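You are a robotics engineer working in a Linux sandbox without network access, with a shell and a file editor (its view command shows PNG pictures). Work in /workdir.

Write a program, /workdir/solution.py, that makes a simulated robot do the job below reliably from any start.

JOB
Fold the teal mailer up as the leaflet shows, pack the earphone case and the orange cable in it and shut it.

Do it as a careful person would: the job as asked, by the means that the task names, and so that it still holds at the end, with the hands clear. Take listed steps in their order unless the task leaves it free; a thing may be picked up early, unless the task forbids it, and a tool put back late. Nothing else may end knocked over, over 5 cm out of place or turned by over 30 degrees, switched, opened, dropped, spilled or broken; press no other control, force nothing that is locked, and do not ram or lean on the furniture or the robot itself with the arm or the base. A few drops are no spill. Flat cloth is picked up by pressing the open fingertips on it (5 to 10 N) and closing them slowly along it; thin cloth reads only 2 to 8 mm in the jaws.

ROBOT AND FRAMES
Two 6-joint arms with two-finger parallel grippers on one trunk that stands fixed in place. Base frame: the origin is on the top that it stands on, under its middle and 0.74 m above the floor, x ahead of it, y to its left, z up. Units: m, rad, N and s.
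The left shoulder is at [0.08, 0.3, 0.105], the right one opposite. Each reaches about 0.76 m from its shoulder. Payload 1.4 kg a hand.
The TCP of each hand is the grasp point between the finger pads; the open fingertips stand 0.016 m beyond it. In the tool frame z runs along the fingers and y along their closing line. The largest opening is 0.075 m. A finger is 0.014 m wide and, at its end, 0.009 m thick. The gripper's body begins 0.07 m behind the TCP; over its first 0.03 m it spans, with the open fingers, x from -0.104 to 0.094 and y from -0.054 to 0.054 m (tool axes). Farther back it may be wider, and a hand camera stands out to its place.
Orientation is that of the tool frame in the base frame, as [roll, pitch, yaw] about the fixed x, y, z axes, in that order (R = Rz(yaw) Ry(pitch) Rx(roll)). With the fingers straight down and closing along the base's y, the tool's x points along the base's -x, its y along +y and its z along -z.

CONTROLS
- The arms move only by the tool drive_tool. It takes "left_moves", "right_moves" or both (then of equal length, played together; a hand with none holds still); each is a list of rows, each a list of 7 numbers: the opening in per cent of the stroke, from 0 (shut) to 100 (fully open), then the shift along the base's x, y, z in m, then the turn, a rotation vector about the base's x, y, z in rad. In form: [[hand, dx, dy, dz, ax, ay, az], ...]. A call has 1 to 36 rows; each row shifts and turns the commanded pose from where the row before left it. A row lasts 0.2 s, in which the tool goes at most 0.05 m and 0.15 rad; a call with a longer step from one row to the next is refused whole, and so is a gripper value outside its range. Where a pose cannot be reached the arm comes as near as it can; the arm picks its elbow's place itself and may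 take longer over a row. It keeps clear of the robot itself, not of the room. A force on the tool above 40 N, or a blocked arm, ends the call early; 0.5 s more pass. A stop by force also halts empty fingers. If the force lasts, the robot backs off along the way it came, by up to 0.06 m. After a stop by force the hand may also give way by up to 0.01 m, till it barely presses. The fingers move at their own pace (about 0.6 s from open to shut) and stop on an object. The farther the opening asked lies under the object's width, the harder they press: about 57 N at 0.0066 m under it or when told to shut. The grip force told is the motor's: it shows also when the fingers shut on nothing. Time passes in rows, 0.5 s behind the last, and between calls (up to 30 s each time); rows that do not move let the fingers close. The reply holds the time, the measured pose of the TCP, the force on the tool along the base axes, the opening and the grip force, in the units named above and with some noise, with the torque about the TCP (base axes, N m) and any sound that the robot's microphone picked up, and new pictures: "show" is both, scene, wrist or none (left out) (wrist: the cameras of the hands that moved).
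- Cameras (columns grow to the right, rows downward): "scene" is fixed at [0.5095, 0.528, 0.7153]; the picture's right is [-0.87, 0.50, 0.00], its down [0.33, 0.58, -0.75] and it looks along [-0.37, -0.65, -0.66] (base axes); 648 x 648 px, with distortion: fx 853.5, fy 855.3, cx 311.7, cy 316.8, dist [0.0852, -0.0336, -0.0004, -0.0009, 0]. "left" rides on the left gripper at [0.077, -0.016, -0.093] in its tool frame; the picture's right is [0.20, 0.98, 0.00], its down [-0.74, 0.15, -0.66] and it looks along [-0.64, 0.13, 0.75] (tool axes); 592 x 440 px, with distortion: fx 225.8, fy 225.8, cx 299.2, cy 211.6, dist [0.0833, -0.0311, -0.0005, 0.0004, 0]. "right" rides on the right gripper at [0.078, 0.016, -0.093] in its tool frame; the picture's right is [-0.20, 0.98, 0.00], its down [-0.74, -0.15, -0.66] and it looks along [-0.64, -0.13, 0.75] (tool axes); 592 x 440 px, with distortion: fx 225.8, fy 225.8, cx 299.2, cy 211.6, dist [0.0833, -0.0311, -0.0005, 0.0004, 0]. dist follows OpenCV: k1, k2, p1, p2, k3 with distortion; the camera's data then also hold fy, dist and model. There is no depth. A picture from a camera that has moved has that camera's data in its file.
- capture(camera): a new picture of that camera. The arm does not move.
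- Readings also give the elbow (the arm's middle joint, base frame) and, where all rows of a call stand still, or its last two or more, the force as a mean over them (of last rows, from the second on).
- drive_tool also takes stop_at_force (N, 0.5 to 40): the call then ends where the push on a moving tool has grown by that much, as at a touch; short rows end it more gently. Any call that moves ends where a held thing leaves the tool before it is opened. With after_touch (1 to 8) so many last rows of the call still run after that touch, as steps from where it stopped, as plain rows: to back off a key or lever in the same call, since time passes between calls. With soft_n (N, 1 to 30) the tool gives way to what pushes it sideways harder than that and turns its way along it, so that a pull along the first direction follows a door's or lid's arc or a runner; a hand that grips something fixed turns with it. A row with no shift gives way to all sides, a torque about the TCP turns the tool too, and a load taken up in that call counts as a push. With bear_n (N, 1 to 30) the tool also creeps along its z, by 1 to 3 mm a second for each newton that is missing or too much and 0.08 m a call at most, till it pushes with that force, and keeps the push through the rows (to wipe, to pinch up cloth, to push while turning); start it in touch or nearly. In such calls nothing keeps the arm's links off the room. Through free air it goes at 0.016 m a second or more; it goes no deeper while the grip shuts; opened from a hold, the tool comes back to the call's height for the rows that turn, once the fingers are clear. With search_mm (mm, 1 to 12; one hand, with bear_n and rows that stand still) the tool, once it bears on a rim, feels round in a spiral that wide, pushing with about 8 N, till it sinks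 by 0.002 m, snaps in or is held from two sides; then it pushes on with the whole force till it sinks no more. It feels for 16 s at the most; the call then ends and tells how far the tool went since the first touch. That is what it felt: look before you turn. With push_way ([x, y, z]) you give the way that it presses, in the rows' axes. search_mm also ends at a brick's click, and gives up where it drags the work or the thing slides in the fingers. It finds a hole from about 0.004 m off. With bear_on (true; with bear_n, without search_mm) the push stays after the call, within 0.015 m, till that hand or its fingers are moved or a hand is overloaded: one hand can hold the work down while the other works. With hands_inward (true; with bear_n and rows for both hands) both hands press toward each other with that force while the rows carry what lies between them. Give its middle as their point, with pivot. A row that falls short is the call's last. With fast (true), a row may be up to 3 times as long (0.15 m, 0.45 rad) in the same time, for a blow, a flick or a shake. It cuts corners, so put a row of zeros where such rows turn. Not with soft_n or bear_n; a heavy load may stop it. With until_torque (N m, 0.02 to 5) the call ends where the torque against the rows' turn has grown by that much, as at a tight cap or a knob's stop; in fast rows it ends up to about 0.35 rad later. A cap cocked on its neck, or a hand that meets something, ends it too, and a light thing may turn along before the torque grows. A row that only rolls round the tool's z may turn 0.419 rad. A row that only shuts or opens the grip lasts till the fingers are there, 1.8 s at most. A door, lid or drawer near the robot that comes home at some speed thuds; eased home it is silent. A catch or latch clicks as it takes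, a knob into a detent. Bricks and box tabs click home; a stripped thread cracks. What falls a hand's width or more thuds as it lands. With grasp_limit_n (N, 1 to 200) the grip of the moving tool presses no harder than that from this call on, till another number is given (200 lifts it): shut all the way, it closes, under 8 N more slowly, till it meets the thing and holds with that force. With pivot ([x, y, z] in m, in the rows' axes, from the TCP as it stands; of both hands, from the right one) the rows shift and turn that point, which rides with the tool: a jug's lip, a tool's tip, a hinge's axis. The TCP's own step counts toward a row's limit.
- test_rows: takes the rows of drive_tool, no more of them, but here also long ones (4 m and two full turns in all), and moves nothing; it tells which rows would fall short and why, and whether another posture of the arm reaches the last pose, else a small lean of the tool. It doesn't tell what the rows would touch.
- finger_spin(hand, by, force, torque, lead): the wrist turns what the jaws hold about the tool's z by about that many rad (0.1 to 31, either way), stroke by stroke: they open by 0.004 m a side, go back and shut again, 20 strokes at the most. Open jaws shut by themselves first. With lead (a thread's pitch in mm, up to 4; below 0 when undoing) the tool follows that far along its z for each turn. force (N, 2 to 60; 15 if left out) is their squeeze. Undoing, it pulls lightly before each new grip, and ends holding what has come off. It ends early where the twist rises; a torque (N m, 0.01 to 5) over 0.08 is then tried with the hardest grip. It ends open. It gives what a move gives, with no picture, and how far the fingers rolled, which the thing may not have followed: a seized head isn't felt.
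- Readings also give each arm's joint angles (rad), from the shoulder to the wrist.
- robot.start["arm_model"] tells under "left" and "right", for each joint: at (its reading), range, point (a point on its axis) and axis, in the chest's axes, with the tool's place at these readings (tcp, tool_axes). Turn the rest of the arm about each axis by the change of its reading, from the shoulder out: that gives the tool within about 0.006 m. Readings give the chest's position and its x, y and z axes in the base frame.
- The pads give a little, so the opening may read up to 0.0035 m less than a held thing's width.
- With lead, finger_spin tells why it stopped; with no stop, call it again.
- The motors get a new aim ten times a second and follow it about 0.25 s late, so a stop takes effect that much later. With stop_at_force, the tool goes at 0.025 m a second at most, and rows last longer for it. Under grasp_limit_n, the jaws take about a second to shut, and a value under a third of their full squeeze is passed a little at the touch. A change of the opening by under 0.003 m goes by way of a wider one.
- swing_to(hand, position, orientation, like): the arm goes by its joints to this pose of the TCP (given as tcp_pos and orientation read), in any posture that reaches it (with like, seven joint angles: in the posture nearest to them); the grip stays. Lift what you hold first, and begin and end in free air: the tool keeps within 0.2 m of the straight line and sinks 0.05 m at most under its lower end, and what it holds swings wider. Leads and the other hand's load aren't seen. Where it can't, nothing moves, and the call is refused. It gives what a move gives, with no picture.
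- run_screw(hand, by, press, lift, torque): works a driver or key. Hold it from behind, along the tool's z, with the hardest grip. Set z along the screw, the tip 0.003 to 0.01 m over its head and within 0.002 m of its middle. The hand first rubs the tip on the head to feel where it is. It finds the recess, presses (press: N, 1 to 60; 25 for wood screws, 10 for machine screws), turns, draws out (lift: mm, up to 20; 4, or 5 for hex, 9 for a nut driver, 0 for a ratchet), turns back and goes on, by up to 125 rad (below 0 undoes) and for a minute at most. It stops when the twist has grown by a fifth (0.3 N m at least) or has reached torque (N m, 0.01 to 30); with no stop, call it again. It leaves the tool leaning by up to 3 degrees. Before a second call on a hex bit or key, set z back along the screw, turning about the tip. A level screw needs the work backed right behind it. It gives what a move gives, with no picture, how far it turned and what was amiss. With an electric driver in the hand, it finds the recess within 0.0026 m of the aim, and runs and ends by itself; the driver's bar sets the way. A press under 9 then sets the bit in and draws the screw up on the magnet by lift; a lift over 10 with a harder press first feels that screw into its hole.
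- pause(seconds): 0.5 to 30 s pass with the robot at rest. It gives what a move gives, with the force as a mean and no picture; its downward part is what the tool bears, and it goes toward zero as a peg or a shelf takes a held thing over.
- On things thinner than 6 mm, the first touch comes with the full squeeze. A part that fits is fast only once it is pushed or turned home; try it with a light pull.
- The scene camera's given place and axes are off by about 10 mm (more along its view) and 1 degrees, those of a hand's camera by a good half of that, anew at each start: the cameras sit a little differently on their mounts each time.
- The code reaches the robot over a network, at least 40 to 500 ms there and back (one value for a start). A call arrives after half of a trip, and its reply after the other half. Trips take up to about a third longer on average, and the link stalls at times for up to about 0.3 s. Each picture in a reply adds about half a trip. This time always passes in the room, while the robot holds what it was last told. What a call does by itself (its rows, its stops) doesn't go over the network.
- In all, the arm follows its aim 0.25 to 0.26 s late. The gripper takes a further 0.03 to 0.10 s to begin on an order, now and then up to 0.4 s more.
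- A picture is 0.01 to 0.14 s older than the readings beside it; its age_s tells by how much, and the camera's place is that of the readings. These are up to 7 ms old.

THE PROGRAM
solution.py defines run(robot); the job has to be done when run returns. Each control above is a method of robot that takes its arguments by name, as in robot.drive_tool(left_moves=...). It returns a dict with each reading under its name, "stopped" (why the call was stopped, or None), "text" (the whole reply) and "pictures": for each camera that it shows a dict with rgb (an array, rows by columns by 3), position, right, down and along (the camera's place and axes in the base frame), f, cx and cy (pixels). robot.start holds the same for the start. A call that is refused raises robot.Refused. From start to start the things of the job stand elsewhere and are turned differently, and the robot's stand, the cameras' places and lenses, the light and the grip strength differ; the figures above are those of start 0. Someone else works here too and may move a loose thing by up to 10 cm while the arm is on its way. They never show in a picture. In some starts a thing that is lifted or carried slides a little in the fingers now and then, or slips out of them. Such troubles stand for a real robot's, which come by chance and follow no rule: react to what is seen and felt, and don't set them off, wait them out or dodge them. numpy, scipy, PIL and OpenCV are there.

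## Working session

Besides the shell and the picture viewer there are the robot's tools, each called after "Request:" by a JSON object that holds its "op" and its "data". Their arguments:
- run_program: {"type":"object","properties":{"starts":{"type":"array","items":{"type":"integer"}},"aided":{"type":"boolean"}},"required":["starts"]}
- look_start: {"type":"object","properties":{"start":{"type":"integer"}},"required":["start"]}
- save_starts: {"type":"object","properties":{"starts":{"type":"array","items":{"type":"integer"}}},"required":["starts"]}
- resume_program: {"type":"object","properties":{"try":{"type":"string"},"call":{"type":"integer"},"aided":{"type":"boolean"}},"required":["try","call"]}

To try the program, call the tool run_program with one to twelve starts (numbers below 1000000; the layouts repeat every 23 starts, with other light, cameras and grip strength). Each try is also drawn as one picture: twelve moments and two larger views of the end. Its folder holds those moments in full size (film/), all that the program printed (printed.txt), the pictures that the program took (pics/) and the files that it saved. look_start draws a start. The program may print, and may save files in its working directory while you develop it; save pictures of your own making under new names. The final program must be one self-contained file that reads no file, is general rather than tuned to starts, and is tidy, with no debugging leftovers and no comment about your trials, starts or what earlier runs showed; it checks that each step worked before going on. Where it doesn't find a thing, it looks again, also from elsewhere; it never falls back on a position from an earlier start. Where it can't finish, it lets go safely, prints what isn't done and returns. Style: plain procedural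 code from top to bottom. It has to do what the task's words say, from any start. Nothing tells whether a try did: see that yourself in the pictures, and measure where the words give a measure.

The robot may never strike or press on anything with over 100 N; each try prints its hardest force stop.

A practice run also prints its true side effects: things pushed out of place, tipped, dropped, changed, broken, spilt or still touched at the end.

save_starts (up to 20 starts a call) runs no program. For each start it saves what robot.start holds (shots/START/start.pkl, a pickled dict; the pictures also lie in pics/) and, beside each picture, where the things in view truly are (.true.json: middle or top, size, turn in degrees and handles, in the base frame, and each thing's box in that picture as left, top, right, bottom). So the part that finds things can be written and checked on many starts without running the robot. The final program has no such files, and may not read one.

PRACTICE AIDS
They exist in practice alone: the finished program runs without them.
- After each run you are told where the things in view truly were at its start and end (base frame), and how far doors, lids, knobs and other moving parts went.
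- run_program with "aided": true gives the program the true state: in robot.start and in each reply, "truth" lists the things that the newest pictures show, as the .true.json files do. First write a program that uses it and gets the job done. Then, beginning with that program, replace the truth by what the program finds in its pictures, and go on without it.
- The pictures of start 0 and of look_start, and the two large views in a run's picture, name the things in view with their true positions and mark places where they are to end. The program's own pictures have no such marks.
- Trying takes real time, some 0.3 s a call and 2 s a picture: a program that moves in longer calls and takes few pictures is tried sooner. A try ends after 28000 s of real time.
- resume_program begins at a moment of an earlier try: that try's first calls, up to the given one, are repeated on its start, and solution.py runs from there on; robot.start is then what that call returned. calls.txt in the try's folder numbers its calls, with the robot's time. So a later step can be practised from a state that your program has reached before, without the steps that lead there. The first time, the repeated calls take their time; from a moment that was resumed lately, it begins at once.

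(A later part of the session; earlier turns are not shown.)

Request:
{"op": "run_program", "data": {"starts": [16,9,3,20,12,15,1,7], "aided": true}}

```text
start 16: the program ran to its end; ended at 549 s after 295 calls; force stops 0; side effects: lost cable is still touched; picture: runs/078_start16/film.png
truly, at the start (base frame, m): teal mailer middle [0.182, -0.076, 0.002], turned 77.0 degrees; earphone case middle [0.148, 0.215, 0.01], turned 98.0 degrees; teal mailer inside top [0.179, -0.075, 0.003], turned 77.0 degrees; orange cable middle [0.228, -0.438, 0.009], turned 178.0 degrees; yellow cloth middle [0.181, -0.615, 0.006]; teal mailer right inner wall middle [0.226, 0.113, 0.002], turned to 0.0 degrees (shut 90.0, open 0.0); blue towel middle [-0.093, -0.617, 0.01]; teal mailer right wall top middle [0.218, 0.08, 0.002], turned to 0.0 degrees (shut 90.0, open 0.0); teal mailer left inner wall middle [0.139, -0.265, 0.002], turned to 0.0 degrees (shut 90.0, open 0.0); teal mailer right front ear middle [0.292, 0.017, 0.002], turned to -0.0 degrees (shut 90.0, open 0.0); teal mailer right outer wall middle [0.21, 0.046, 0.002], turned to -0.0 degrees (shut 90.0, open 0.0); teal mailer left wall top middle [0.147, -0.232, 0.002], turned to 0.0 degrees (shut 90.0, open 0.0); teal mailer left front ear middle [0.241, -0.207, 0.002], turned to -0.0 degrees (shut 90.0, open 0.0); teal mailer left outer wall middle [0.155, -0.198, 0.002], turned to -0.0 degrees (shut 90.0, open 0.0); teal mailer right back ear middle [0.123, 0.056, 0.002], turned to 0.0 degrees (shut 90.0, open 0.0); teal mailer left back ear middle [0.072, -0.169, 0.002], turned to 0.0 degrees (shut 90.0, open 0.0)
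truly, at the end (base frame, m): teal mailer middle [0.29, -0.003, 0.002], turned 89.0 degrees; earphone case middle [0.303, 0.026, 0.013], turned 89.0 degrees; teal mailer inside top [0.286, -0.003, 0.003], turned 89.0 degrees; orange cable middle [0.293, -0.045, 0.095], turned -89.0 degrees; teal mailer left wall top middle [0.288, -0.093, 0.065], turned to 80.3 degrees (shut 90.0, open 0.0); teal mailer lid middle [0.219, -0.002, 0.119], turned to -0.4 degrees (shut 90.0, open 0.0); teal mailer left inner wall middle [0.288, -0.09, 0.035], turned to 98.9 degrees (shut 90.0, open 0.0); teal mailer left outer wall middle [0.288, -0.097, 0.033], turned to 89.6 degrees (shut 90.0, open 0.0); teal mailer left front ear middle [0.322, -0.094, 0.034], turned to 89.5 degrees (shut 90.0, open 0.0); teal mailer left lid wing middle [0.222, -0.107, 0.12], turned to 12.0 degrees (shut 90.0, open 0.0); teal mailer left back ear middle [0.253, -0.093, 0.034], turned to 89.6 degrees (shut 90.0, open 0.0); teal mailer front wall middle [0.349, -0.004, 0.033], turned to 85.2 degrees (shut 90.0, open 0.0); teal mailer back wall middle [0.23, -0.002, 0.033], turned to 83.1 degrees (shut 90.0, open 0.0); teal mailer right lid wing middle [0.221, 0.103, 0.119], turned to 0.0 degrees (shut 90.0, open 0.0); teal mailer right wall top middle [0.292, 0.087, 0.065], turned to 77.6 degrees (shut 90.0, open 0.0); teal mailer tuck flap middle [0.209, -0.002, 0.201], turned to -0.0 degrees (shut 90.0, open 0.0)
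truly, parts that move: teal mailer right inner wall turns from 90 (shut) to 0 (open) degrees: 0 at the start, 0 to 111.6 on the way, 101.6 at the end; teal mailer right wall top turns from 90 (shut) to 0 (open) degrees: 0 at the start, 0 to 98.1 on the way, 77.6 at the end; teal mailer left inner wall turns from 90 (shut) to 0 (open) degrees: 0 at the start, 0 to 112.3 on the way, 98.9 at the end; teal mailer right front ear turns from 90 (shut) to 0 (open) degrees: -0 at the start, -42.6 to 155.4 on the way, 89.5 at the end; teal mailer right outer wall turns from 90 (shut) to 0 (open) degrees: -0 at the start, -0.1 to 90.7 on the way, 89.6 at the end; teal mailer left wall top turns from 90 (shut) to 0 (open) degrees: 0 at the start, 0 to 90.7 on the way, 80.3 at the end; teal mailer left front ear turns from 90 (shut) to 0 (open) degrees: -0 at the start, -36.4 to 159.3 on the way, 89.5 at the end; teal mailer left outer wall turns from 90 (shut) to 0 (open) degrees: -0 at the start, -0 to 90.9 on the way, 89.6 at the end

start 9: the program ran to its end; ended at 549 s after 269 calls; force stops 0; side effects: lost case is still touched; picture: runs/078_start9/film.png
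truly, at the start (base frame, m): teal mailer middle [0.25, -0.163, 0.002], turned 95.0 degrees; earphone case middle [0.128, 0.187, 0.01], turned 129.0 degrees; teal mailer inside top [0.246, -0.163, 0.003], turned 95.0 degrees; orange cable middle [0.155, -0.442, 0.009], turned 168.0 degrees; teal mailer left front ear middle [0.347, -0.27, 0.002], turned to -0.0 degrees (shut 90.0, open 0.0); teal mailer left wall top middle [0.264, -0.322, 0.002], turned to 0.0 degrees (shut 90.0, open 0.0); teal mailer left outer wall middle [0.261, -0.288, 0.002], turned to -0.0 degrees (shut 90.0, open 0.0); teal mailer left inner wall middle [0.268, -0.356, 0.002], turned to 0.0 degrees (shut 90.0, open 0.0); teal mailer front wall middle [0.337, -0.155, 0.002], turned to 0.0 degrees (shut 90.0, open 0.0); teal mailer left back ear middle [0.174, -0.286, 0.002], turned to 0.0 degrees (shut 90.0, open 0.0); teal mailer right front ear middle [0.325, -0.041, 0.002], turned to -0.0 degrees (shut 90.0, open 0.0); teal mailer back wall middle [0.162, -0.171, 0.002], turned to -0.0 degrees (shut 90.0, open 0.0); teal mailer right inner wall middle [0.232, 0.03, 0.002], turned to 0.0 degrees (shut 90.0, open 0.0); teal mailer left lid wing middle [0.085, -0.284, 0.002], turned to 0.0 degrees (shut 90.0, open 0.0); teal mailer lid middle [0.076, -0.179, 0.002], turned to -0.0 degrees (shut 90.0, open 0.0); yellow cloth middle [0.181, -0.615, 0.006]
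truly, at the end (base frame, m): teal mailer middle [0.309, 0.004, 0.002], turned 89.0 degrees; earphone case middle [0.312, 0.049, 0.093], turned 90.0 degrees; teal mailer inside top [0.305, 0.004, 0.003], turned 89.0 degrees; orange cable middle [0.155, -0.442, 0.009], turned 168.0 degrees; teal mailer right wall top middle [0.311, 0.094, 0.065], turned to 80.6 degrees (shut 90.0, open 0.0); teal mailer right inner wall middle [0.311, 0.091, 0.035], turned to 98.7 degrees (shut 90.0, open 0.0); teal mailer lid middle [0.238, 0.006, 0.119], turned to -0.9 degrees (shut 90.0, open 0.0); teal mailer right outer wall middle [0.311, 0.098, 0.033], turned to 89.6 degrees (shut 90.0, open 0.0); teal mailer right front ear middle [0.345, 0.094, 0.034], turned to 89.5 degrees (shut 90.0, open 0.0); teal mailer right lid wing middle [0.24, 0.111, 0.119], turned to 0.0 degrees (shut 90.0, open 0.0); teal mailer right back ear middle [0.276, 0.095, 0.034], turned to 89.5 degrees (shut 90.0, open 0.0); teal mailer front wall middle [0.369, 0.003, 0.033], turned to 85.0 degrees (shut 90.0, open 0.0); teal mailer back wall middle [0.249, 0.005, 0.033], turned to 83.2 degrees (shut 90.0, open 0.0); teal mailer left wall top middle [0.308, -0.086, 0.065], turned to 80.4 degrees (shut 90.0, open 0.0); teal mailer left lid wing middle [0.239, -0.099, 0.119], turned to 8.7 degrees (shut 90.0, open 0.0); teal mailer tuck flap middle [0.227, 0.006, 0.201], turned to -0.0 degrees (shut 90.0, open 0.0)
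truly, parts that move: teal mailer left front ear turns from 90 (shut) to 0 (open) degrees: -0 at the start, -36 to 163.4 on the way, 89.5 at the end; teal mailer left wall top turns from 90 (shut) to 0 (open) degrees: 0 at the start, 0 to 89.4 on the way, 80.4 at the end; teal mailer left outer wall turns from 90 (shut) to 0 (open) degrees: -0 at the start, -0 to 91 on the way, 89.6 at the end; teal mailer left inner wall turns from 90 (shut) to 0 (open) degrees: 0 at the start, 0 to 112.4 on the way, 98.8 at the end; teal mailer front wall turns from 90 (shut) to 0 (open) degrees: 0 at the start, -2 to 150.2 on the way, 85 at the end; teal mailer left back ear turns from 90 (shut) to 0 (open) degrees: 0 at the start, -68.6 to 168.6 on the way, 89.6 at the end; teal mailer right front ear turns from 90 (shut) to 0 (open) degrees: -0 at the start, -41.9 to 157.5 on the way, 89.5 at the end; teal mailer back wall turns from 90 (shut) to 0 (open) degrees: -0 at the start, -0.8 to 159.7 on the way, 83.2 at the end

start 3: the program ran to its end; ended at 548 s after 267 calls; force stops 0; side effects: lost case is still touched; picture: runs/078_start3/film.png
truly, at the start (base frame, m): teal mailer middle [0.227, -0.077, 0.002], turned 86.0 degrees; earphone case middle [0.152, 0.198, 0.01], turned 94.0 degrees; teal mailer inside top [0.223, -0.077, 0.003], turned 86.0 degrees; orange cable middle [0.21, -0.423, 0.009], turned -168.0 degrees; yellow cloth middle [0.181, -0.615, 0.006]; teal mailer right inner wall middle [0.241, 0.116, 0.002], turned to 0.0 degrees (shut 90.0, open 0.0); teal mailer left inner wall middle [0.213, -0.271, 0.002], turned to 0.0 degrees (shut 90.0, open 0.0); teal mailer right wall top middle [0.239, 0.082, 0.002], turned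 to 0.0 degrees (shut 90.0, open 0.0); teal mailer right front ear middle [0.322, 0.031, 0.002], turned to -0.0 degrees (shut 90.0, open 0.0); blue towel middle [-0.093, -0.617, 0.01]; teal mailer left wall top middle [0.215, -0.237, 0.002], turned to 0.0 degrees (shut 90.0, open 0.0); teal mailer right outer wall middle [0.236, 0.047, 0.002], turned to -0.0 degrees (shut 90.0, open 0.0); teal mailer left outer wall middle [0.218, -0.202, 0.002], turned to -0.0 degrees (shut 90.0, open 0.0); teal mailer left back ear middle [0.132, -0.186, 0.002], turned to 0.0 degrees (shut 90.0, open 0.0); teal mailer left front ear middle [0.305, -0.198, 0.002], turned to -0.0 degrees (shut 90.0, open 0.0); teal mailer right back ear middle [0.149, 0.044, 0.002], turned to 0.0 degrees (shut 90.0, open 0.0)
truly, at the end (base frame, m): teal mailer middle [0.306, 0.005, 0.002], turned 88.0 degrees; earphone case middle [0.315, 0.041, 0.09], turned 87.0 degrees; teal mailer inside top [0.302, 0.005, 0.003], turned 88.0 degrees; teal mailer right wall top middle [0.31, 0.095, 0.065], turned to 80.3 degrees (shut 90.0, open 0.0); teal mailer lid middle [0.235, 0.007, 0.119], turned to -0.6 degrees (shut 90.0, open 0.0); teal mailer right inner wall middle [0.31, 0.091, 0.035], turned to 98.9 degrees (shut 90.0, open 0.0); teal mailer right outer wall middle [0.31, 0.098, 0.033], turned to 89.6 degrees (shut 90.0, open 0.0); teal mailer right front ear middle [0.343, 0.093, 0.033], turned to 89.5 degrees (shut 90.0, open 0.0); teal mailer front wall middle [0.365, 0.002, 0.033], turned to 86.2 degrees (shut 90.0, open 0.0); teal mailer right back ear middle [0.275, 0.096, 0.034], turned to 89.7 degrees (shut 90.0, open 0.0); teal mailer right lid wing middle [0.239, 0.113, 0.119], turned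 to 0.0 degrees (shut 90.0, open 0.0); teal mailer back wall middle [0.246, 0.007, 0.033], turned to 83.1 degrees (shut 90.0, open 0.0); teal mailer left wall top middle [0.302, -0.086, 0.065], turned to 80.4 degrees (shut 90.0, open 0.0); teal mailer left lid wing middle [0.236, -0.097, 0.12], turned to 14.3 degrees (shut 90.0, open 0.0); teal mailer tuck flap middle [0.224, 0.008, 0.201], turned to -0.0 degrees (shut 90.0, open 0.0); teal mailer left front ear middle [0.336, -0.087, 0.033], turned to 89.5 degrees (shut 90.0, open 0.0)
truly, parts that move: teal mailer right inner wall turns from 90 (shut) to 0 (open) degrees: 0 at the start, 0 to 111.3 on the way, 98.9 at the end; teal mailer left inner wall turns from 90 (shut) to 0 (open) degrees: 0 at the start, 0 to 112.6 on the way, 98.9 at the end; teal mailer right wall top turns from 90 (shut) to 0 (open) degrees: 0 at the start, 0 to 97.7 on the way, 80.3 at the end; teal mailer right front ear turns from 90 (shut) to 0 (open) degrees: -0 at the start, -43.6 to 157.7 on the way, 89.5 at the end; teal mailer left wall top turns from 90 (shut) to 0 (open) degrees: 0 at the start, 0 to 88.7 on the way, 80.4 at the end; teal mailer right outer wall turns from 90 (shut) to 0 (open) degrees: -0 at the start, -0.1 to 90.6 on the way, 89.6 at the end; teal mailer left outer wall turns from 90 (shut) to 0 (open) degrees: -0 at the start, -0 to 91 on the way, 89.6 at the end; teal mailer left back ear turns from 90 (shut) to 0 (open) degrees: 0 at the start, -65.2 to 171.4 on the way, 89.6 at the end

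start 20: the program ran to its end; ended at 518 s after 247 calls; force stops 0; side effects: lost case is still touched; picture: runs/078_start20/film.png
truly, at the start (base frame, m): teal mailer middle [0.191, -0.044, 0.002], turned 64.0 degrees; earphone case middle [0.157, 0.198, 0.01], turned 109.0 degrees; teal mailer inside top [0.187, -0.043, 0.003], turned 64.0 degrees; orange cable middle [0.184, -0.409, 0.009], turned 170.0 degrees; yellow cloth middle [0.181, -0.615, 0.006]; teal mailer right inner wall middle [0.275, 0.131, 0.002], turned to 0.0 degrees (shut 90.0, open 0.0); teal mailer right outer wall middle [0.245, 0.068, 0.002], turned to -0.0 degrees (shut 90.0, open 0.0); teal mailer right front ear middle [0.319, 0.022, 0.002], turned to -0.0 degrees (shut 90.0, open 0.0); blue towel middle [-0.093, -0.617, 0.01]; teal mailer left inner wall middle [0.107, -0.219, 0.002], turned to 0.0 degrees (shut 90.0, open 0.0); teal mailer left front ear middle [0.219, -0.186, 0.002], turned to -0.0 degrees (shut 90.0, open 0.0); teal mailer left wall top middle [0.122, -0.188, 0.002], turned to 0.0 degrees (shut 90.0, open 0.0); teal mailer right lid wing middle [0.079, 0.126, 0.002], turned to 0.0 degrees (shut 90.0, open 0.0); teal mailer left outer wall middle [0.137, -0.157, 0.002], turned to -0.0 degrees (shut 90.0, open 0.0); teal mailer front wall middle [0.27, -0.082, 0.002], turned to 0.0 degrees (shut 90.0, open 0.0); teal mailer back wall middle [0.112, -0.006, 0.002], turned to -0.0 degrees (shut 90.0, open 0.0)
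truly, at the end (base frame, m): teal mailer middle [0.297, 0.003, 0.002], turned 89.0 degrees; earphone case middle [0.302, 0.035, 0.091], turned 88.0 degrees; teal mailer inside top [0.293, 0.003, 0.003], turned 89.0 degrees; orange cable middle [0.184, -0.409, 0.009], turned 170.0 degrees; teal mailer right wall top middle [0.299, 0.093, 0.065], turned to 88.5 degrees (shut 90.0, open 0.0); teal mailer lid middle [0.235, 0.004, 0.119], turned to -0.8 degrees (shut 90.0, open 0.0); teal mailer right inner wall middle [0.299, 0.089, 0.034], turned to 90.9 degrees (shut 90.0, open 0.0); teal mailer right outer wall middle [0.299, 0.096, 0.033], turned to 89.5 degrees (shut 90.0, open 0.0); teal mailer right front ear middle [0.333, 0.092, 0.033], turned to 89.5 degrees (shut 90.0, open 0.0); teal mailer front wall middle [0.356, 0.001, 0.033], turned to 85.9 degrees (shut 90.0, open 0.0); teal mailer right back ear middle [0.267, 0.094, 0.033], turned to 89.5 degrees (shut 90.0, open 0.0); teal mailer right lid wing middle [0.237, 0.11, 0.12], turned to 0.0 degrees (shut 90.0, open 0.0); teal mailer back wall middle [0.239, 0.004, 0.033], turned to 87.6 degrees (shut 90.0, open 0.0); teal mailer left lid wing middle [0.236, -0.101, 0.12], turned to 9.3 degrees (shut 90.0, open 0.0); teal mailer left wall top middle [0.295, -0.087, 0.065], turned to 87.5 degrees (shut 90.0, open 0.0); teal mailer tuck flap middle [0.23, 0.005, 0.202], turned to -0.0 degrees (shut 90.0, open 0.0)
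truly, parts that move: teal mailer right inner wall turns from 90 (shut) to 0 (open) degrees: 0 at the start, 0 to 108.1 on the way, 90.9 at the end; teal mailer right outer wall turns from 90 (shut) to 0 (open) degrees: -0 at the start, -0.1 to 90.7 on the way, 89.5 at the end; teal mailer right front ear turns from 90 (shut) to 0 (open) degrees: -0 at the start, -42.7 to 155.9 on the way, 89.5 at the end; teal mailer left inner wall turns from 90 (shut) to 0 (open) degrees: 0 at the start, 0 to 108 on the way, 91.9 at the end; teal mailer left front ear turns from 90 (shut) to 0 (open) degrees: -0 at the start, -36.5 to 161.5 on the way, 89.5 at the end; teal mailer left wall top turns from 90 (shut) to 0 (open) degrees: 0 at the start, 0 to 96.8 on the way, 87.5 at the end; teal mailer right lid wing turns from 90 (shut) to 0 (open) degrees: 0 at the start, 0 to 0 on the way, 0 at the end; teal mailer left outer wall turns from 90 (shut) to 0 (open) degrees: -0 at the start, -0 to 90.6 on the way, 89.5 at the end

start 12: the program ran to its end; ended at 535 s after 274 calls; force stops 0; side effects: lost case is still touched; picture: runs/078_start12/film.png
truly, at the start (base frame, m): teal mailer middle [0.22, -0.061, 0.002], turned 79.0 degrees; earphone case middle [0.196, 0.227, 0.01], turned 74.0 degrees; teal mailer inside top [0.216, -0.061, 0.003], turned 79.0 degrees; orange cable middle [0.254, -0.411, 0.009], turned -178.0 degrees; yellow cloth middle [0.181, -0.615, 0.006]; teal mailer right front ear middle [0.327, 0.035, 0.002], turned to -0.0 degrees (shut 90.0, open 0.0); teal mailer left inner wall middle [0.184, -0.252, 0.002], turned to 0.0 degrees (shut 90.0, open 0.0); teal mailer right outer wall middle [0.243, 0.061, 0.002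], turned to -0.0 degrees (shut 90.0, open 0.0); blue towel middle [-0.093, -0.617, 0.01]; teal mailer left wall top middle [0.19, -0.218, 0.002], turned to 0.0 degrees (shut 90.0, open 0.0); teal mailer right back ear middle [0.156, 0.068, 0.002], turned to 0.0 degrees (shut 90.0, open 0.0); teal mailer left outer wall middle [0.197, -0.184, 0.002], turned to -0.0 degrees (shut 90.0, open 0.0); teal mailer left front ear middle [0.284, -0.191, 0.002], turned to -0.0 degrees (shut 90.0, open 0.0); teal mailer left back ear middle [0.113, -0.158, 0.002], turned to 0.0 degrees (shut 90.0, open 0.0); teal mailer front wall middle [0.306, -0.078, 0.002], turned to 0.0 degrees (shut 90.0, open 0.0); teal mailer right lid wing middle [0.068, 0.075, 0.002], turned to 0.0 degrees (shut 90.0, open 0.0)
truly, at the end (base frame, m): teal mailer middle [0.304, -0.005, 0.002], turned 87.0 degrees; earphone case middle [0.311, 0.031, 0.093], turned 88.0 degrees; teal mailer lid middle [0.231, -0.002, 0.118], turned to -0.9 degrees (shut 90.0, open 0.0); teal mailer right back ear middle [0.273, 0.084, 0.035], turned to 96.0 degrees (shut 90.0, open 0.0); teal mailer front wall middle [0.364, -0.008, 0.033], turned to 84.8 degrees (shut 90.0, open 0.0); teal mailer left wall top middle [0.298, -0.137, 0.054], turned to 45.1 degrees (shut 90.0, open 0.0); teal mailer right lid wing middle [0.236, 0.104, 0.119], turned to -0.1 degrees (shut 90.0, open 0.0); teal mailer right front ear middle [0.349, 0.098, 0.033], turned to 51.7 degrees (shut 90.0, open 0.0); teal mailer left inner wall middle [0.3, -0.107, 0.067], turned to 66.6 degrees (shut 90.0, open 0.0); teal mailer back wall middle [0.244, -0.002, 0.033], turned to 82.2 degrees (shut 90.0, open 0.0); teal mailer left lid wing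 middle [0.232, -0.106, 0.12], turned to 16.0 degrees (shut 90.0, open 0.0); teal mailer left outer wall middle [0.299, -0.118, 0.026], turned to 51.7 degrees (shut 90.0, open 0.0); teal mailer right outer wall middle [0.31, 0.12, 0.003], turned to 2.0 degrees (shut 90.0, open 0.0); teal mailer tuck flap middle [0.218, -0.001, 0.2], turned to -0.0 degrees (shut 90.0, open 0.0); teal mailer left front ear middle [0.335, -0.094, 0.034], turned to 95.0 degrees (shut 90.0, open 0.0); teal mailer left back ear middle [0.264, -0.092, 0.035], turned to 93.7 degrees (shut 90.0, open 0.0)
truly, parts that move: teal mailer right front ear turns from 90 (shut) to 0 (open) degrees: -0 at the start, -42.7 to 104.3 on the way, 51.7 at the end; teal mailer left inner wall turns from 90 (shut) to 0 (open) degrees: 0 at the start, 0 to 112.4 on the way, 66.6 at the end; teal mailer right outer wall turns from 90 (shut) to 0 (open) degrees: -0 at the start, -0.1 to 10.3 on the way, 2 at the end; teal mailer left wall top turns from 90 (shut) to 0 (open) degrees: 0 at the start, 0 to 91.8 on the way, 45.1 at the end; teal mailer right back ear turns from 90 (shut) to 0 (open) degrees: 0 at the start, -70.8 to 172 on the way, 96 at the end; teal mailer left outer wall turns from 90 (shut) to 0 (open) degrees: -0 at the start, -0.1 to 91.1 on the way, 51.7 at the end; teal mailer left front ear turns from 90 (shut) to 0 (open) degrees: -0 at the start, -36.4 to 162.8 on the way, 95 at the end; teal mailer left back ear turns from 90 (shut) to 0 (open) degrees: 0 at the start, -70.8 to 170.1 on the way, 93.7 at the end

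start 15: the program ran to its end; ended at 542 s after 257 calls; force stops 0; side effects: lost case is still touched; picture: runs/078_start15/film.png
truly, at the start (base frame, m): teal mailer middle [0.247, 0.07, 0.002], turned 121.0 degrees; earphone case middle [0.208, 0.341, 0.01], turned 81.0 degrees; teal mailer inside top [0.244, 0.068, 0.003], turned 121.0 degrees; orange cable middle [0.255, -0.263, 0.009], turned 170.0 degrees; teal mailer right front ear middle [0.263, 0.213, 0.002], turned to -0.0 degrees (shut 90.0, open 0.0); teal mailer front wall middle [0.323, 0.115, 0.002], turned to 0.0 degrees (shut 90.0, open 0.0); teal mailer left inner wall middle [0.346, -0.097, 0.002], turned to 0.0 degrees (shut 90.0, open 0.0); teal mailer left wall top middle [0.329, -0.068, 0.002], turned to 0.0 degrees (shut 90.0, open 0.0); teal mailer right outer wall middle [0.184, 0.177, 0.002], turned to -0.0 degrees (shut 90.0, open 0.0); teal mailer right wall top middle [0.166, 0.207, 0.002], turned to 0.0 degrees (shut 90.0, open 0.0); teal mailer right inner wall middle [0.149, 0.237, 0.002], turned to 0.0 degrees (shut 90.0, open 0.0); teal mailer left outer wall middle [0.311, -0.038, 0.002], turned to -0.0 degrees (shut 90.0, open 0.0); yellow cloth middle [0.181, -0.465, 0.006]; teal mailer left front ear middle [0.381, 0.015, 0.002], turned to -0.0 degrees (shut 90.0, open 0.0); teal mailer left back ear middle [0.232, -0.073, 0.002], turned to 0.0 degrees (shut 90.0, open 0.0); teal mailer left lid wing middle [0.151, -0.11, 0.002], turned to 0.0 degrees (shut 90.0, open 0.0)
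truly, at the end (base frame, m): teal mailer middle [0.302, 0.004, 0.002], turned 89.0 degrees; earphone case middle [0.312, 0.037, 0.091], turned 89.0 degrees; teal mailer inside top [0.298, 0.004, 0.003], turned 89.0 degrees; teal mailer right wall top middle [0.304, 0.094, 0.065], turned to 80.5 degrees (shut 90.0, open 0.0); teal mailer right inner wall middle [0.304, 0.091, 0.035], turned to 98.7 degrees (shut 90.0, open 0.0); teal mailer right outer wall middle [0.305, 0.098, 0.033], turned to 89.6 degrees (shut 90.0, open 0.0); teal mailer right front ear middle [0.338, 0.094, 0.034], turned to 89.5 degrees (shut 90.0, open 0.0); teal mailer front wall middle [0.361, 0.003, 0.033], turned to 85.2 degrees (shut 90.0, open 0.0); teal mailer left wall top middle [0.3, -0.086, 0.065], turned to 81.7 degrees (shut 90.0, open 0.0); teal mailer left front ear middle [0.334, -0.087, 0.034], turned to 89.5 degrees (shut 90.0, open 0.0); teal mailer left outer wall middle [0.3, -0.089, 0.033], turned to 89.6 degrees (shut 90.0, open 0.0); teal mailer left inner wall middle [0.3, -0.082, 0.035], turned to 97.6 degrees (shut 90.0, open 0.0); teal mailer back wall middle [0.214, 0.006, 0.002], turned to -0.0 degrees (shut 90.0, open 0.0); teal mailer right back ear middle [0.218, 0.121, 0.002], turned to 1.0 degrees (shut 90.0, open 0.0); teal mailer left back ear middle [0.213, -0.109, 0.002], turned to 0.9 degrees (shut 90.0, open 0.0); teal mailer lid middle [0.128, 0.009, 0.002], turned to 0.1 degrees (shut 90.0, open 0.0)
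truly, parts that move: teal mailer right front ear turns from 90 (shut) to 0 (open) degrees: -0 at the start, -41.4 to 163.5 on the way, 89.5 at the end; teal mailer front wall turns from 90 (shut) to 0 (open) degrees: 0 at the start, -6.6 to 150.1 on the way, 85.2 at the end; teal mailer left inner wall turns from 90 (shut) to 0 (open) degrees: 0 at the start, 0 to 111.8 on the way, 97.6 at the end; teal mailer left wall top turns from 90 (shut) to 0 (open) degrees: 0 at the start, 0 to 97 on the way, 81.7 at the end; teal mailer right outer wall turns from 90 (shut) to 0 (open) degrees: -0 at the start, -0.1 to 91.2 on the way, 89.6 at the end; teal mailer right wall top turns from 90 (shut) to 0 (open) degrees: 0 at the start, 0 to 97.3 on the way, 80.5 at the end; teal mailer right inner wall turns from 90 (shut) to 0 (open) degrees: 0 at the start, 0 to 111.4 on the way, 98.7 at the end; teal mailer left outer wall turns from 90 (shut) to 0 (open) degrees: -0 at the start, -0.1 to 91.3 on the way, 89.6 at the end

start 1: the program ran to its end; ended at 599 s after 285 calls; force stops 0; side effects: lost cable is still touched; picture: runs/078_start1/film.png
truly, at the start (base frame, m): teal mailer middle [0.215, 0.088, 0.002], turned 58.0 degrees; earphone case middle [0.202, 0.36, 0.01], turned 111.0 degrees; teal mailer inside top [0.212, 0.09, 0.003], turned 58.0 degrees; yellow cloth middle [0.181, -0.465, 0.006]; teal mailer left front ear middle [0.227, -0.055, 0.002], turned to -0.0 degrees (shut 90.0, open 0.0); teal mailer right lid wing middle [0.124, 0.271, 0.002], turned to 0.0 degrees (shut 90.0, open 0.0); teal mailer front wall middle [0.289, 0.041, 0.002], turned to 0.0 degrees (shut 90.0, open 0.0); teal mailer right inner wall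 middle [0.319, 0.252, 0.002], turned to 0.0 degrees (shut 90.0, open 0.0); teal mailer left inner wall middle [0.112, -0.076, 0.002], turned to 0.0 degrees (shut 90.0, open 0.0); teal mailer left wall top middle [0.13, -0.047, 0.002], turned to 0.0 degrees (shut 90.0, open 0.0); teal mailer right back ear middle [0.203, 0.232, 0.002], turned to 0.0 degrees (shut 90.0, open 0.0); teal mailer left outer wall middle [0.149, -0.018, 0.002], turned to -0.0 degrees (shut 90.0, open 0.0); teal mailer right wall top middle [0.301, 0.223, 0.002], turned to 0.0 degrees (shut 90.0, open 0.0); teal mailer right outer wall middle [0.282, 0.194, 0.002], turned to -0.0 degrees (shut 90.0, open 0.0)
truly, at the end (base frame, m): teal mailer middle [0.306, 0.001, 0.002], turned 87.0 degrees; earphone case middle [0.317, 0.03, 0.013], turned 87.0 degrees; teal mailer inside top [0.302, 0.001, 0.003], turned 87.0 degrees; orange cable middle [0.305, -0.036, 0.097], turned -93.0 degrees; teal mailer left wall top middle [0.301, -0.09, 0.065], turned to 80.4 degrees (shut 90.0, open 0.0); teal mailer lid middle [0.235, 0.004, 0.119], turned to -0.7 degrees (shut 90.0, open 0.0); teal mailer left inner wall middle [0.301, -0.086, 0.035], turned to 98.9 degrees (shut 90.0, open 0.0); teal mailer left outer wall middle [0.301, -0.093, 0.033], turned to 89.6 degrees (shut 90.0, open 0.0); teal mailer left front ear middle [0.335, -0.091, 0.034], turned to 89.5 degrees (shut 90.0, open 0.0); teal mailer left lid wing middle [0.233, -0.101, 0.119], turned to 8.7 degrees (shut 90.0, open 0.0); teal mailer left back ear middle [0.266, -0.088, 0.034], turned to 89.6 degrees (shut 90.0, open 0.0); teal mailer front wall middle [0.365, -0.002, 0.033], turned to 84.9 degrees (shut 90.0, open 0.0);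 teal mailer back wall middle [0.246, 0.004, 0.033], turned to 83.2 degrees (shut 90.0, open 0.0); teal mailer right wall top middle [0.31, 0.091, 0.065], turned to 79.9 degrees (shut 90.0, open 0.0); teal mailer right lid wing middle [0.24, 0.109, 0.119], turned to 0.0 degrees (shut 90.0, open 0.0); teal mailer tuck flap middle [0.224, 0.005, 0.201], turned to -0.0 degrees (shut 90.0, open 0.0)
truly, parts that move: teal mailer left front ear turns from 90 (shut) to 0 (open) degrees: -0 at the start, -36.2 to 160.4 on the way, 89.5 at the end; teal mailer right lid wing turns from 90 (shut) to 0 (open) degrees: 0 at the start, 0 to 0 on the way, 0 at the end; teal mailer front wall turns from 90 (shut) to 0 (open) degrees: 0 at the start, -1.8 to 150.3 on the way, 84.9 at the end; teal mailer right inner wall turns from 90 (shut) to 0 (open) degrees: 0 at the start, 0 to 111.9 on the way, 99.3 at the end; teal mailer left inner wall turns from 90 (shut) to 0 (open) degrees: 0 at the start, 0 to 111.8 on the way, 98.9 at the end; teal mailer left wall top turns from 90 (shut) to 0 (open) degrees: 0 at the start, 0 to 90.8 on the way, 80.4 at the end; teal mailer right back ear turns from 90 (shut) to 0 (open) degrees: 0 at the start, -69 to 172 on the way, 89.5 at the end; teal mailer left outer wall turns from 90 (shut) to 0 (open) degrees: -0 at the start, -0 to 90.7 on the way, 89.6 at the end

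start 7: the program ran to its end; ended at 35 s after 32 calls; force stops 0; side effects: none; picture: runs/078_start7/film.png
truly, at the start (base frame, m): teal mailer middle [0.171, -0.112, 0.002], turned 116.0 degrees; earphone case middle [0.153, 0.225, 0.01], turned 95.0 degrees; teal mailer inside top [0.168, -0.114, 0.003], turned 116.0 degrees; orange cable middle [0.188, -0.385, 0.009], turned 154.0 degrees; yellow cloth middle [0.181, -0.565, 0.006]; blue towel middle [-0.093, -0.567, 0.01]; teal mailer right front ear middle [0.198, 0.029, 0.002], turned to -0.0 degrees (shut 90.0, open 0.0); teal mailer left inner wall middle [0.257, -0.287, 0.002], turned to 0.0 degrees (shut 90.0, open 0.0); teal mailer left lid wing middle [0.061, -0.284, 0.002], turned to 0.0 degrees (shut 90.0, open 0.0); teal mailer left wall top middle [0.242, -0.256, 0.002], turned to 0.0 degrees (shut 90.0, open 0.0); teal mailer left back ear middle [0.144, -0.254, 0.002], turned to 0.0 degrees (shut 90.0, open 0.0); teal mailer right inner wall middle [0.086, 0.062, 0.002], turned to 0.0 degrees (shut 90.0, open 0.0); teal mailer right wall top middle [0.101, 0.031, 0.002], turned to 0.0 degrees (shut 90.0, open 0.0); teal mailer front wall middle [0.25, -0.074, 0.002], turned to 0.0 degrees (shut 90.0, open 0.0); teal mailer left outer wall middle [0.226, -0.225, 0.002], turned to -0.0 degrees (shut 90.0, open 0.0); teal mailer right outer wall middle [0.116, 0.0, 0.002], turned to -0.0 degrees (shut 90.0, open 0.0)
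truly, at the end (base frame, m): teal mailer middle [0.171, -0.112, 0.002], turned 116.0 degrees; earphone case middle [0.147, 0.236, 0.01], turned 98.0 degrees; teal mailer inside top [0.168, -0.114, 0.003], turned 116.0 degrees; orange cable middle [0.188, -0.385, 0.009], turned 154.0 degrees; teal mailer left outer wall middle [0.226, -0.225, 0.002], turned to -0.0 degrees (shut 90.0, open 0.0); teal mailer left wall top middle [0.242, -0.256, 0.002], turned to 0.0 degrees (shut 90.0, open 0.0); teal mailer left front ear middle [0.3, -0.178, 0.002], turned to -0.0 degrees (shut 90.0, open 0.0); teal mailer left inner wall middle [0.257, -0.287, 0.002], turned to 0.0 degrees (shut 90.0, open 0.0); teal mailer left back ear middle [0.144, -0.254, 0.002], turned to 0.0 degrees (shut 90.0, open 0.0); teal mailer right inner wall middle [0.086, 0.062, 0.002], turned to 0.0 degrees (shut 90.0, open 0.0); teal mailer front wall middle [0.25, -0.074, 0.002], turned to 0.0 degrees (shut 90.0, open 0.0); teal mailer right front ear middle [0.198, 0.029, 0.002], turned to -0.0 degrees (shut 90.0, open 0.0); teal mailer back wall middle [0.092, -0.151, 0.002], turned to -0.0 degrees (shut 90.0, open 0.0); teal mailer right wall top middle [0.101, 0.031, 0.002], turned to 0.0 degrees (shut 90.0, open 0.0); teal mailer right outer wall middle [0.116, 0.0, 0.002], turned to -0.0 degrees (shut 90.0, open 0.0); teal mailer left lid wing middle [0.061, -0.284, 0.002], turned to 0.0 degrees (shut 90.0, open 0.0)
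truly, parts that move: teal mailer right front ear turns from 90 (shut) to 0 (open) degrees: -0 at the start, -0 to -0 on the way, -0 at the end; teal mailer left inner wall turns from 90 (shut) to 0 (open) degrees: 0 at the start, 0 to 0 on the way, 0 at the end; teal mailer left lid wing turns from 90 (shut) to 0 (open) degrees: 0 at the start, 0 to 0 on the way, 0 at the end; teal mailer left wall top turns from 90 (shut) to 0 (open) degrees: 0 at the start, 0 to 0 on the way, 0 at the end; teal mailer left back ear turns from 90 (shut) to 0 (open) degrees: 0 at the start, 0 to 0 on the way, 0 at the end; teal mailer right inner wall turns from 90 (shut) to 0 (open) degrees: 0 at the start, 0 to 0 on the way, 0 at the end; teal mailer right wall top turns from 90 (shut) to 0 (open) degrees: 0 at the start, 0 to 0 on the way, 0 at the end; teal mailer front wall turns from 90 (shut) to 0 (open) degrees: 0 at the start, 0 to 0 on the way, 0 at the end
```

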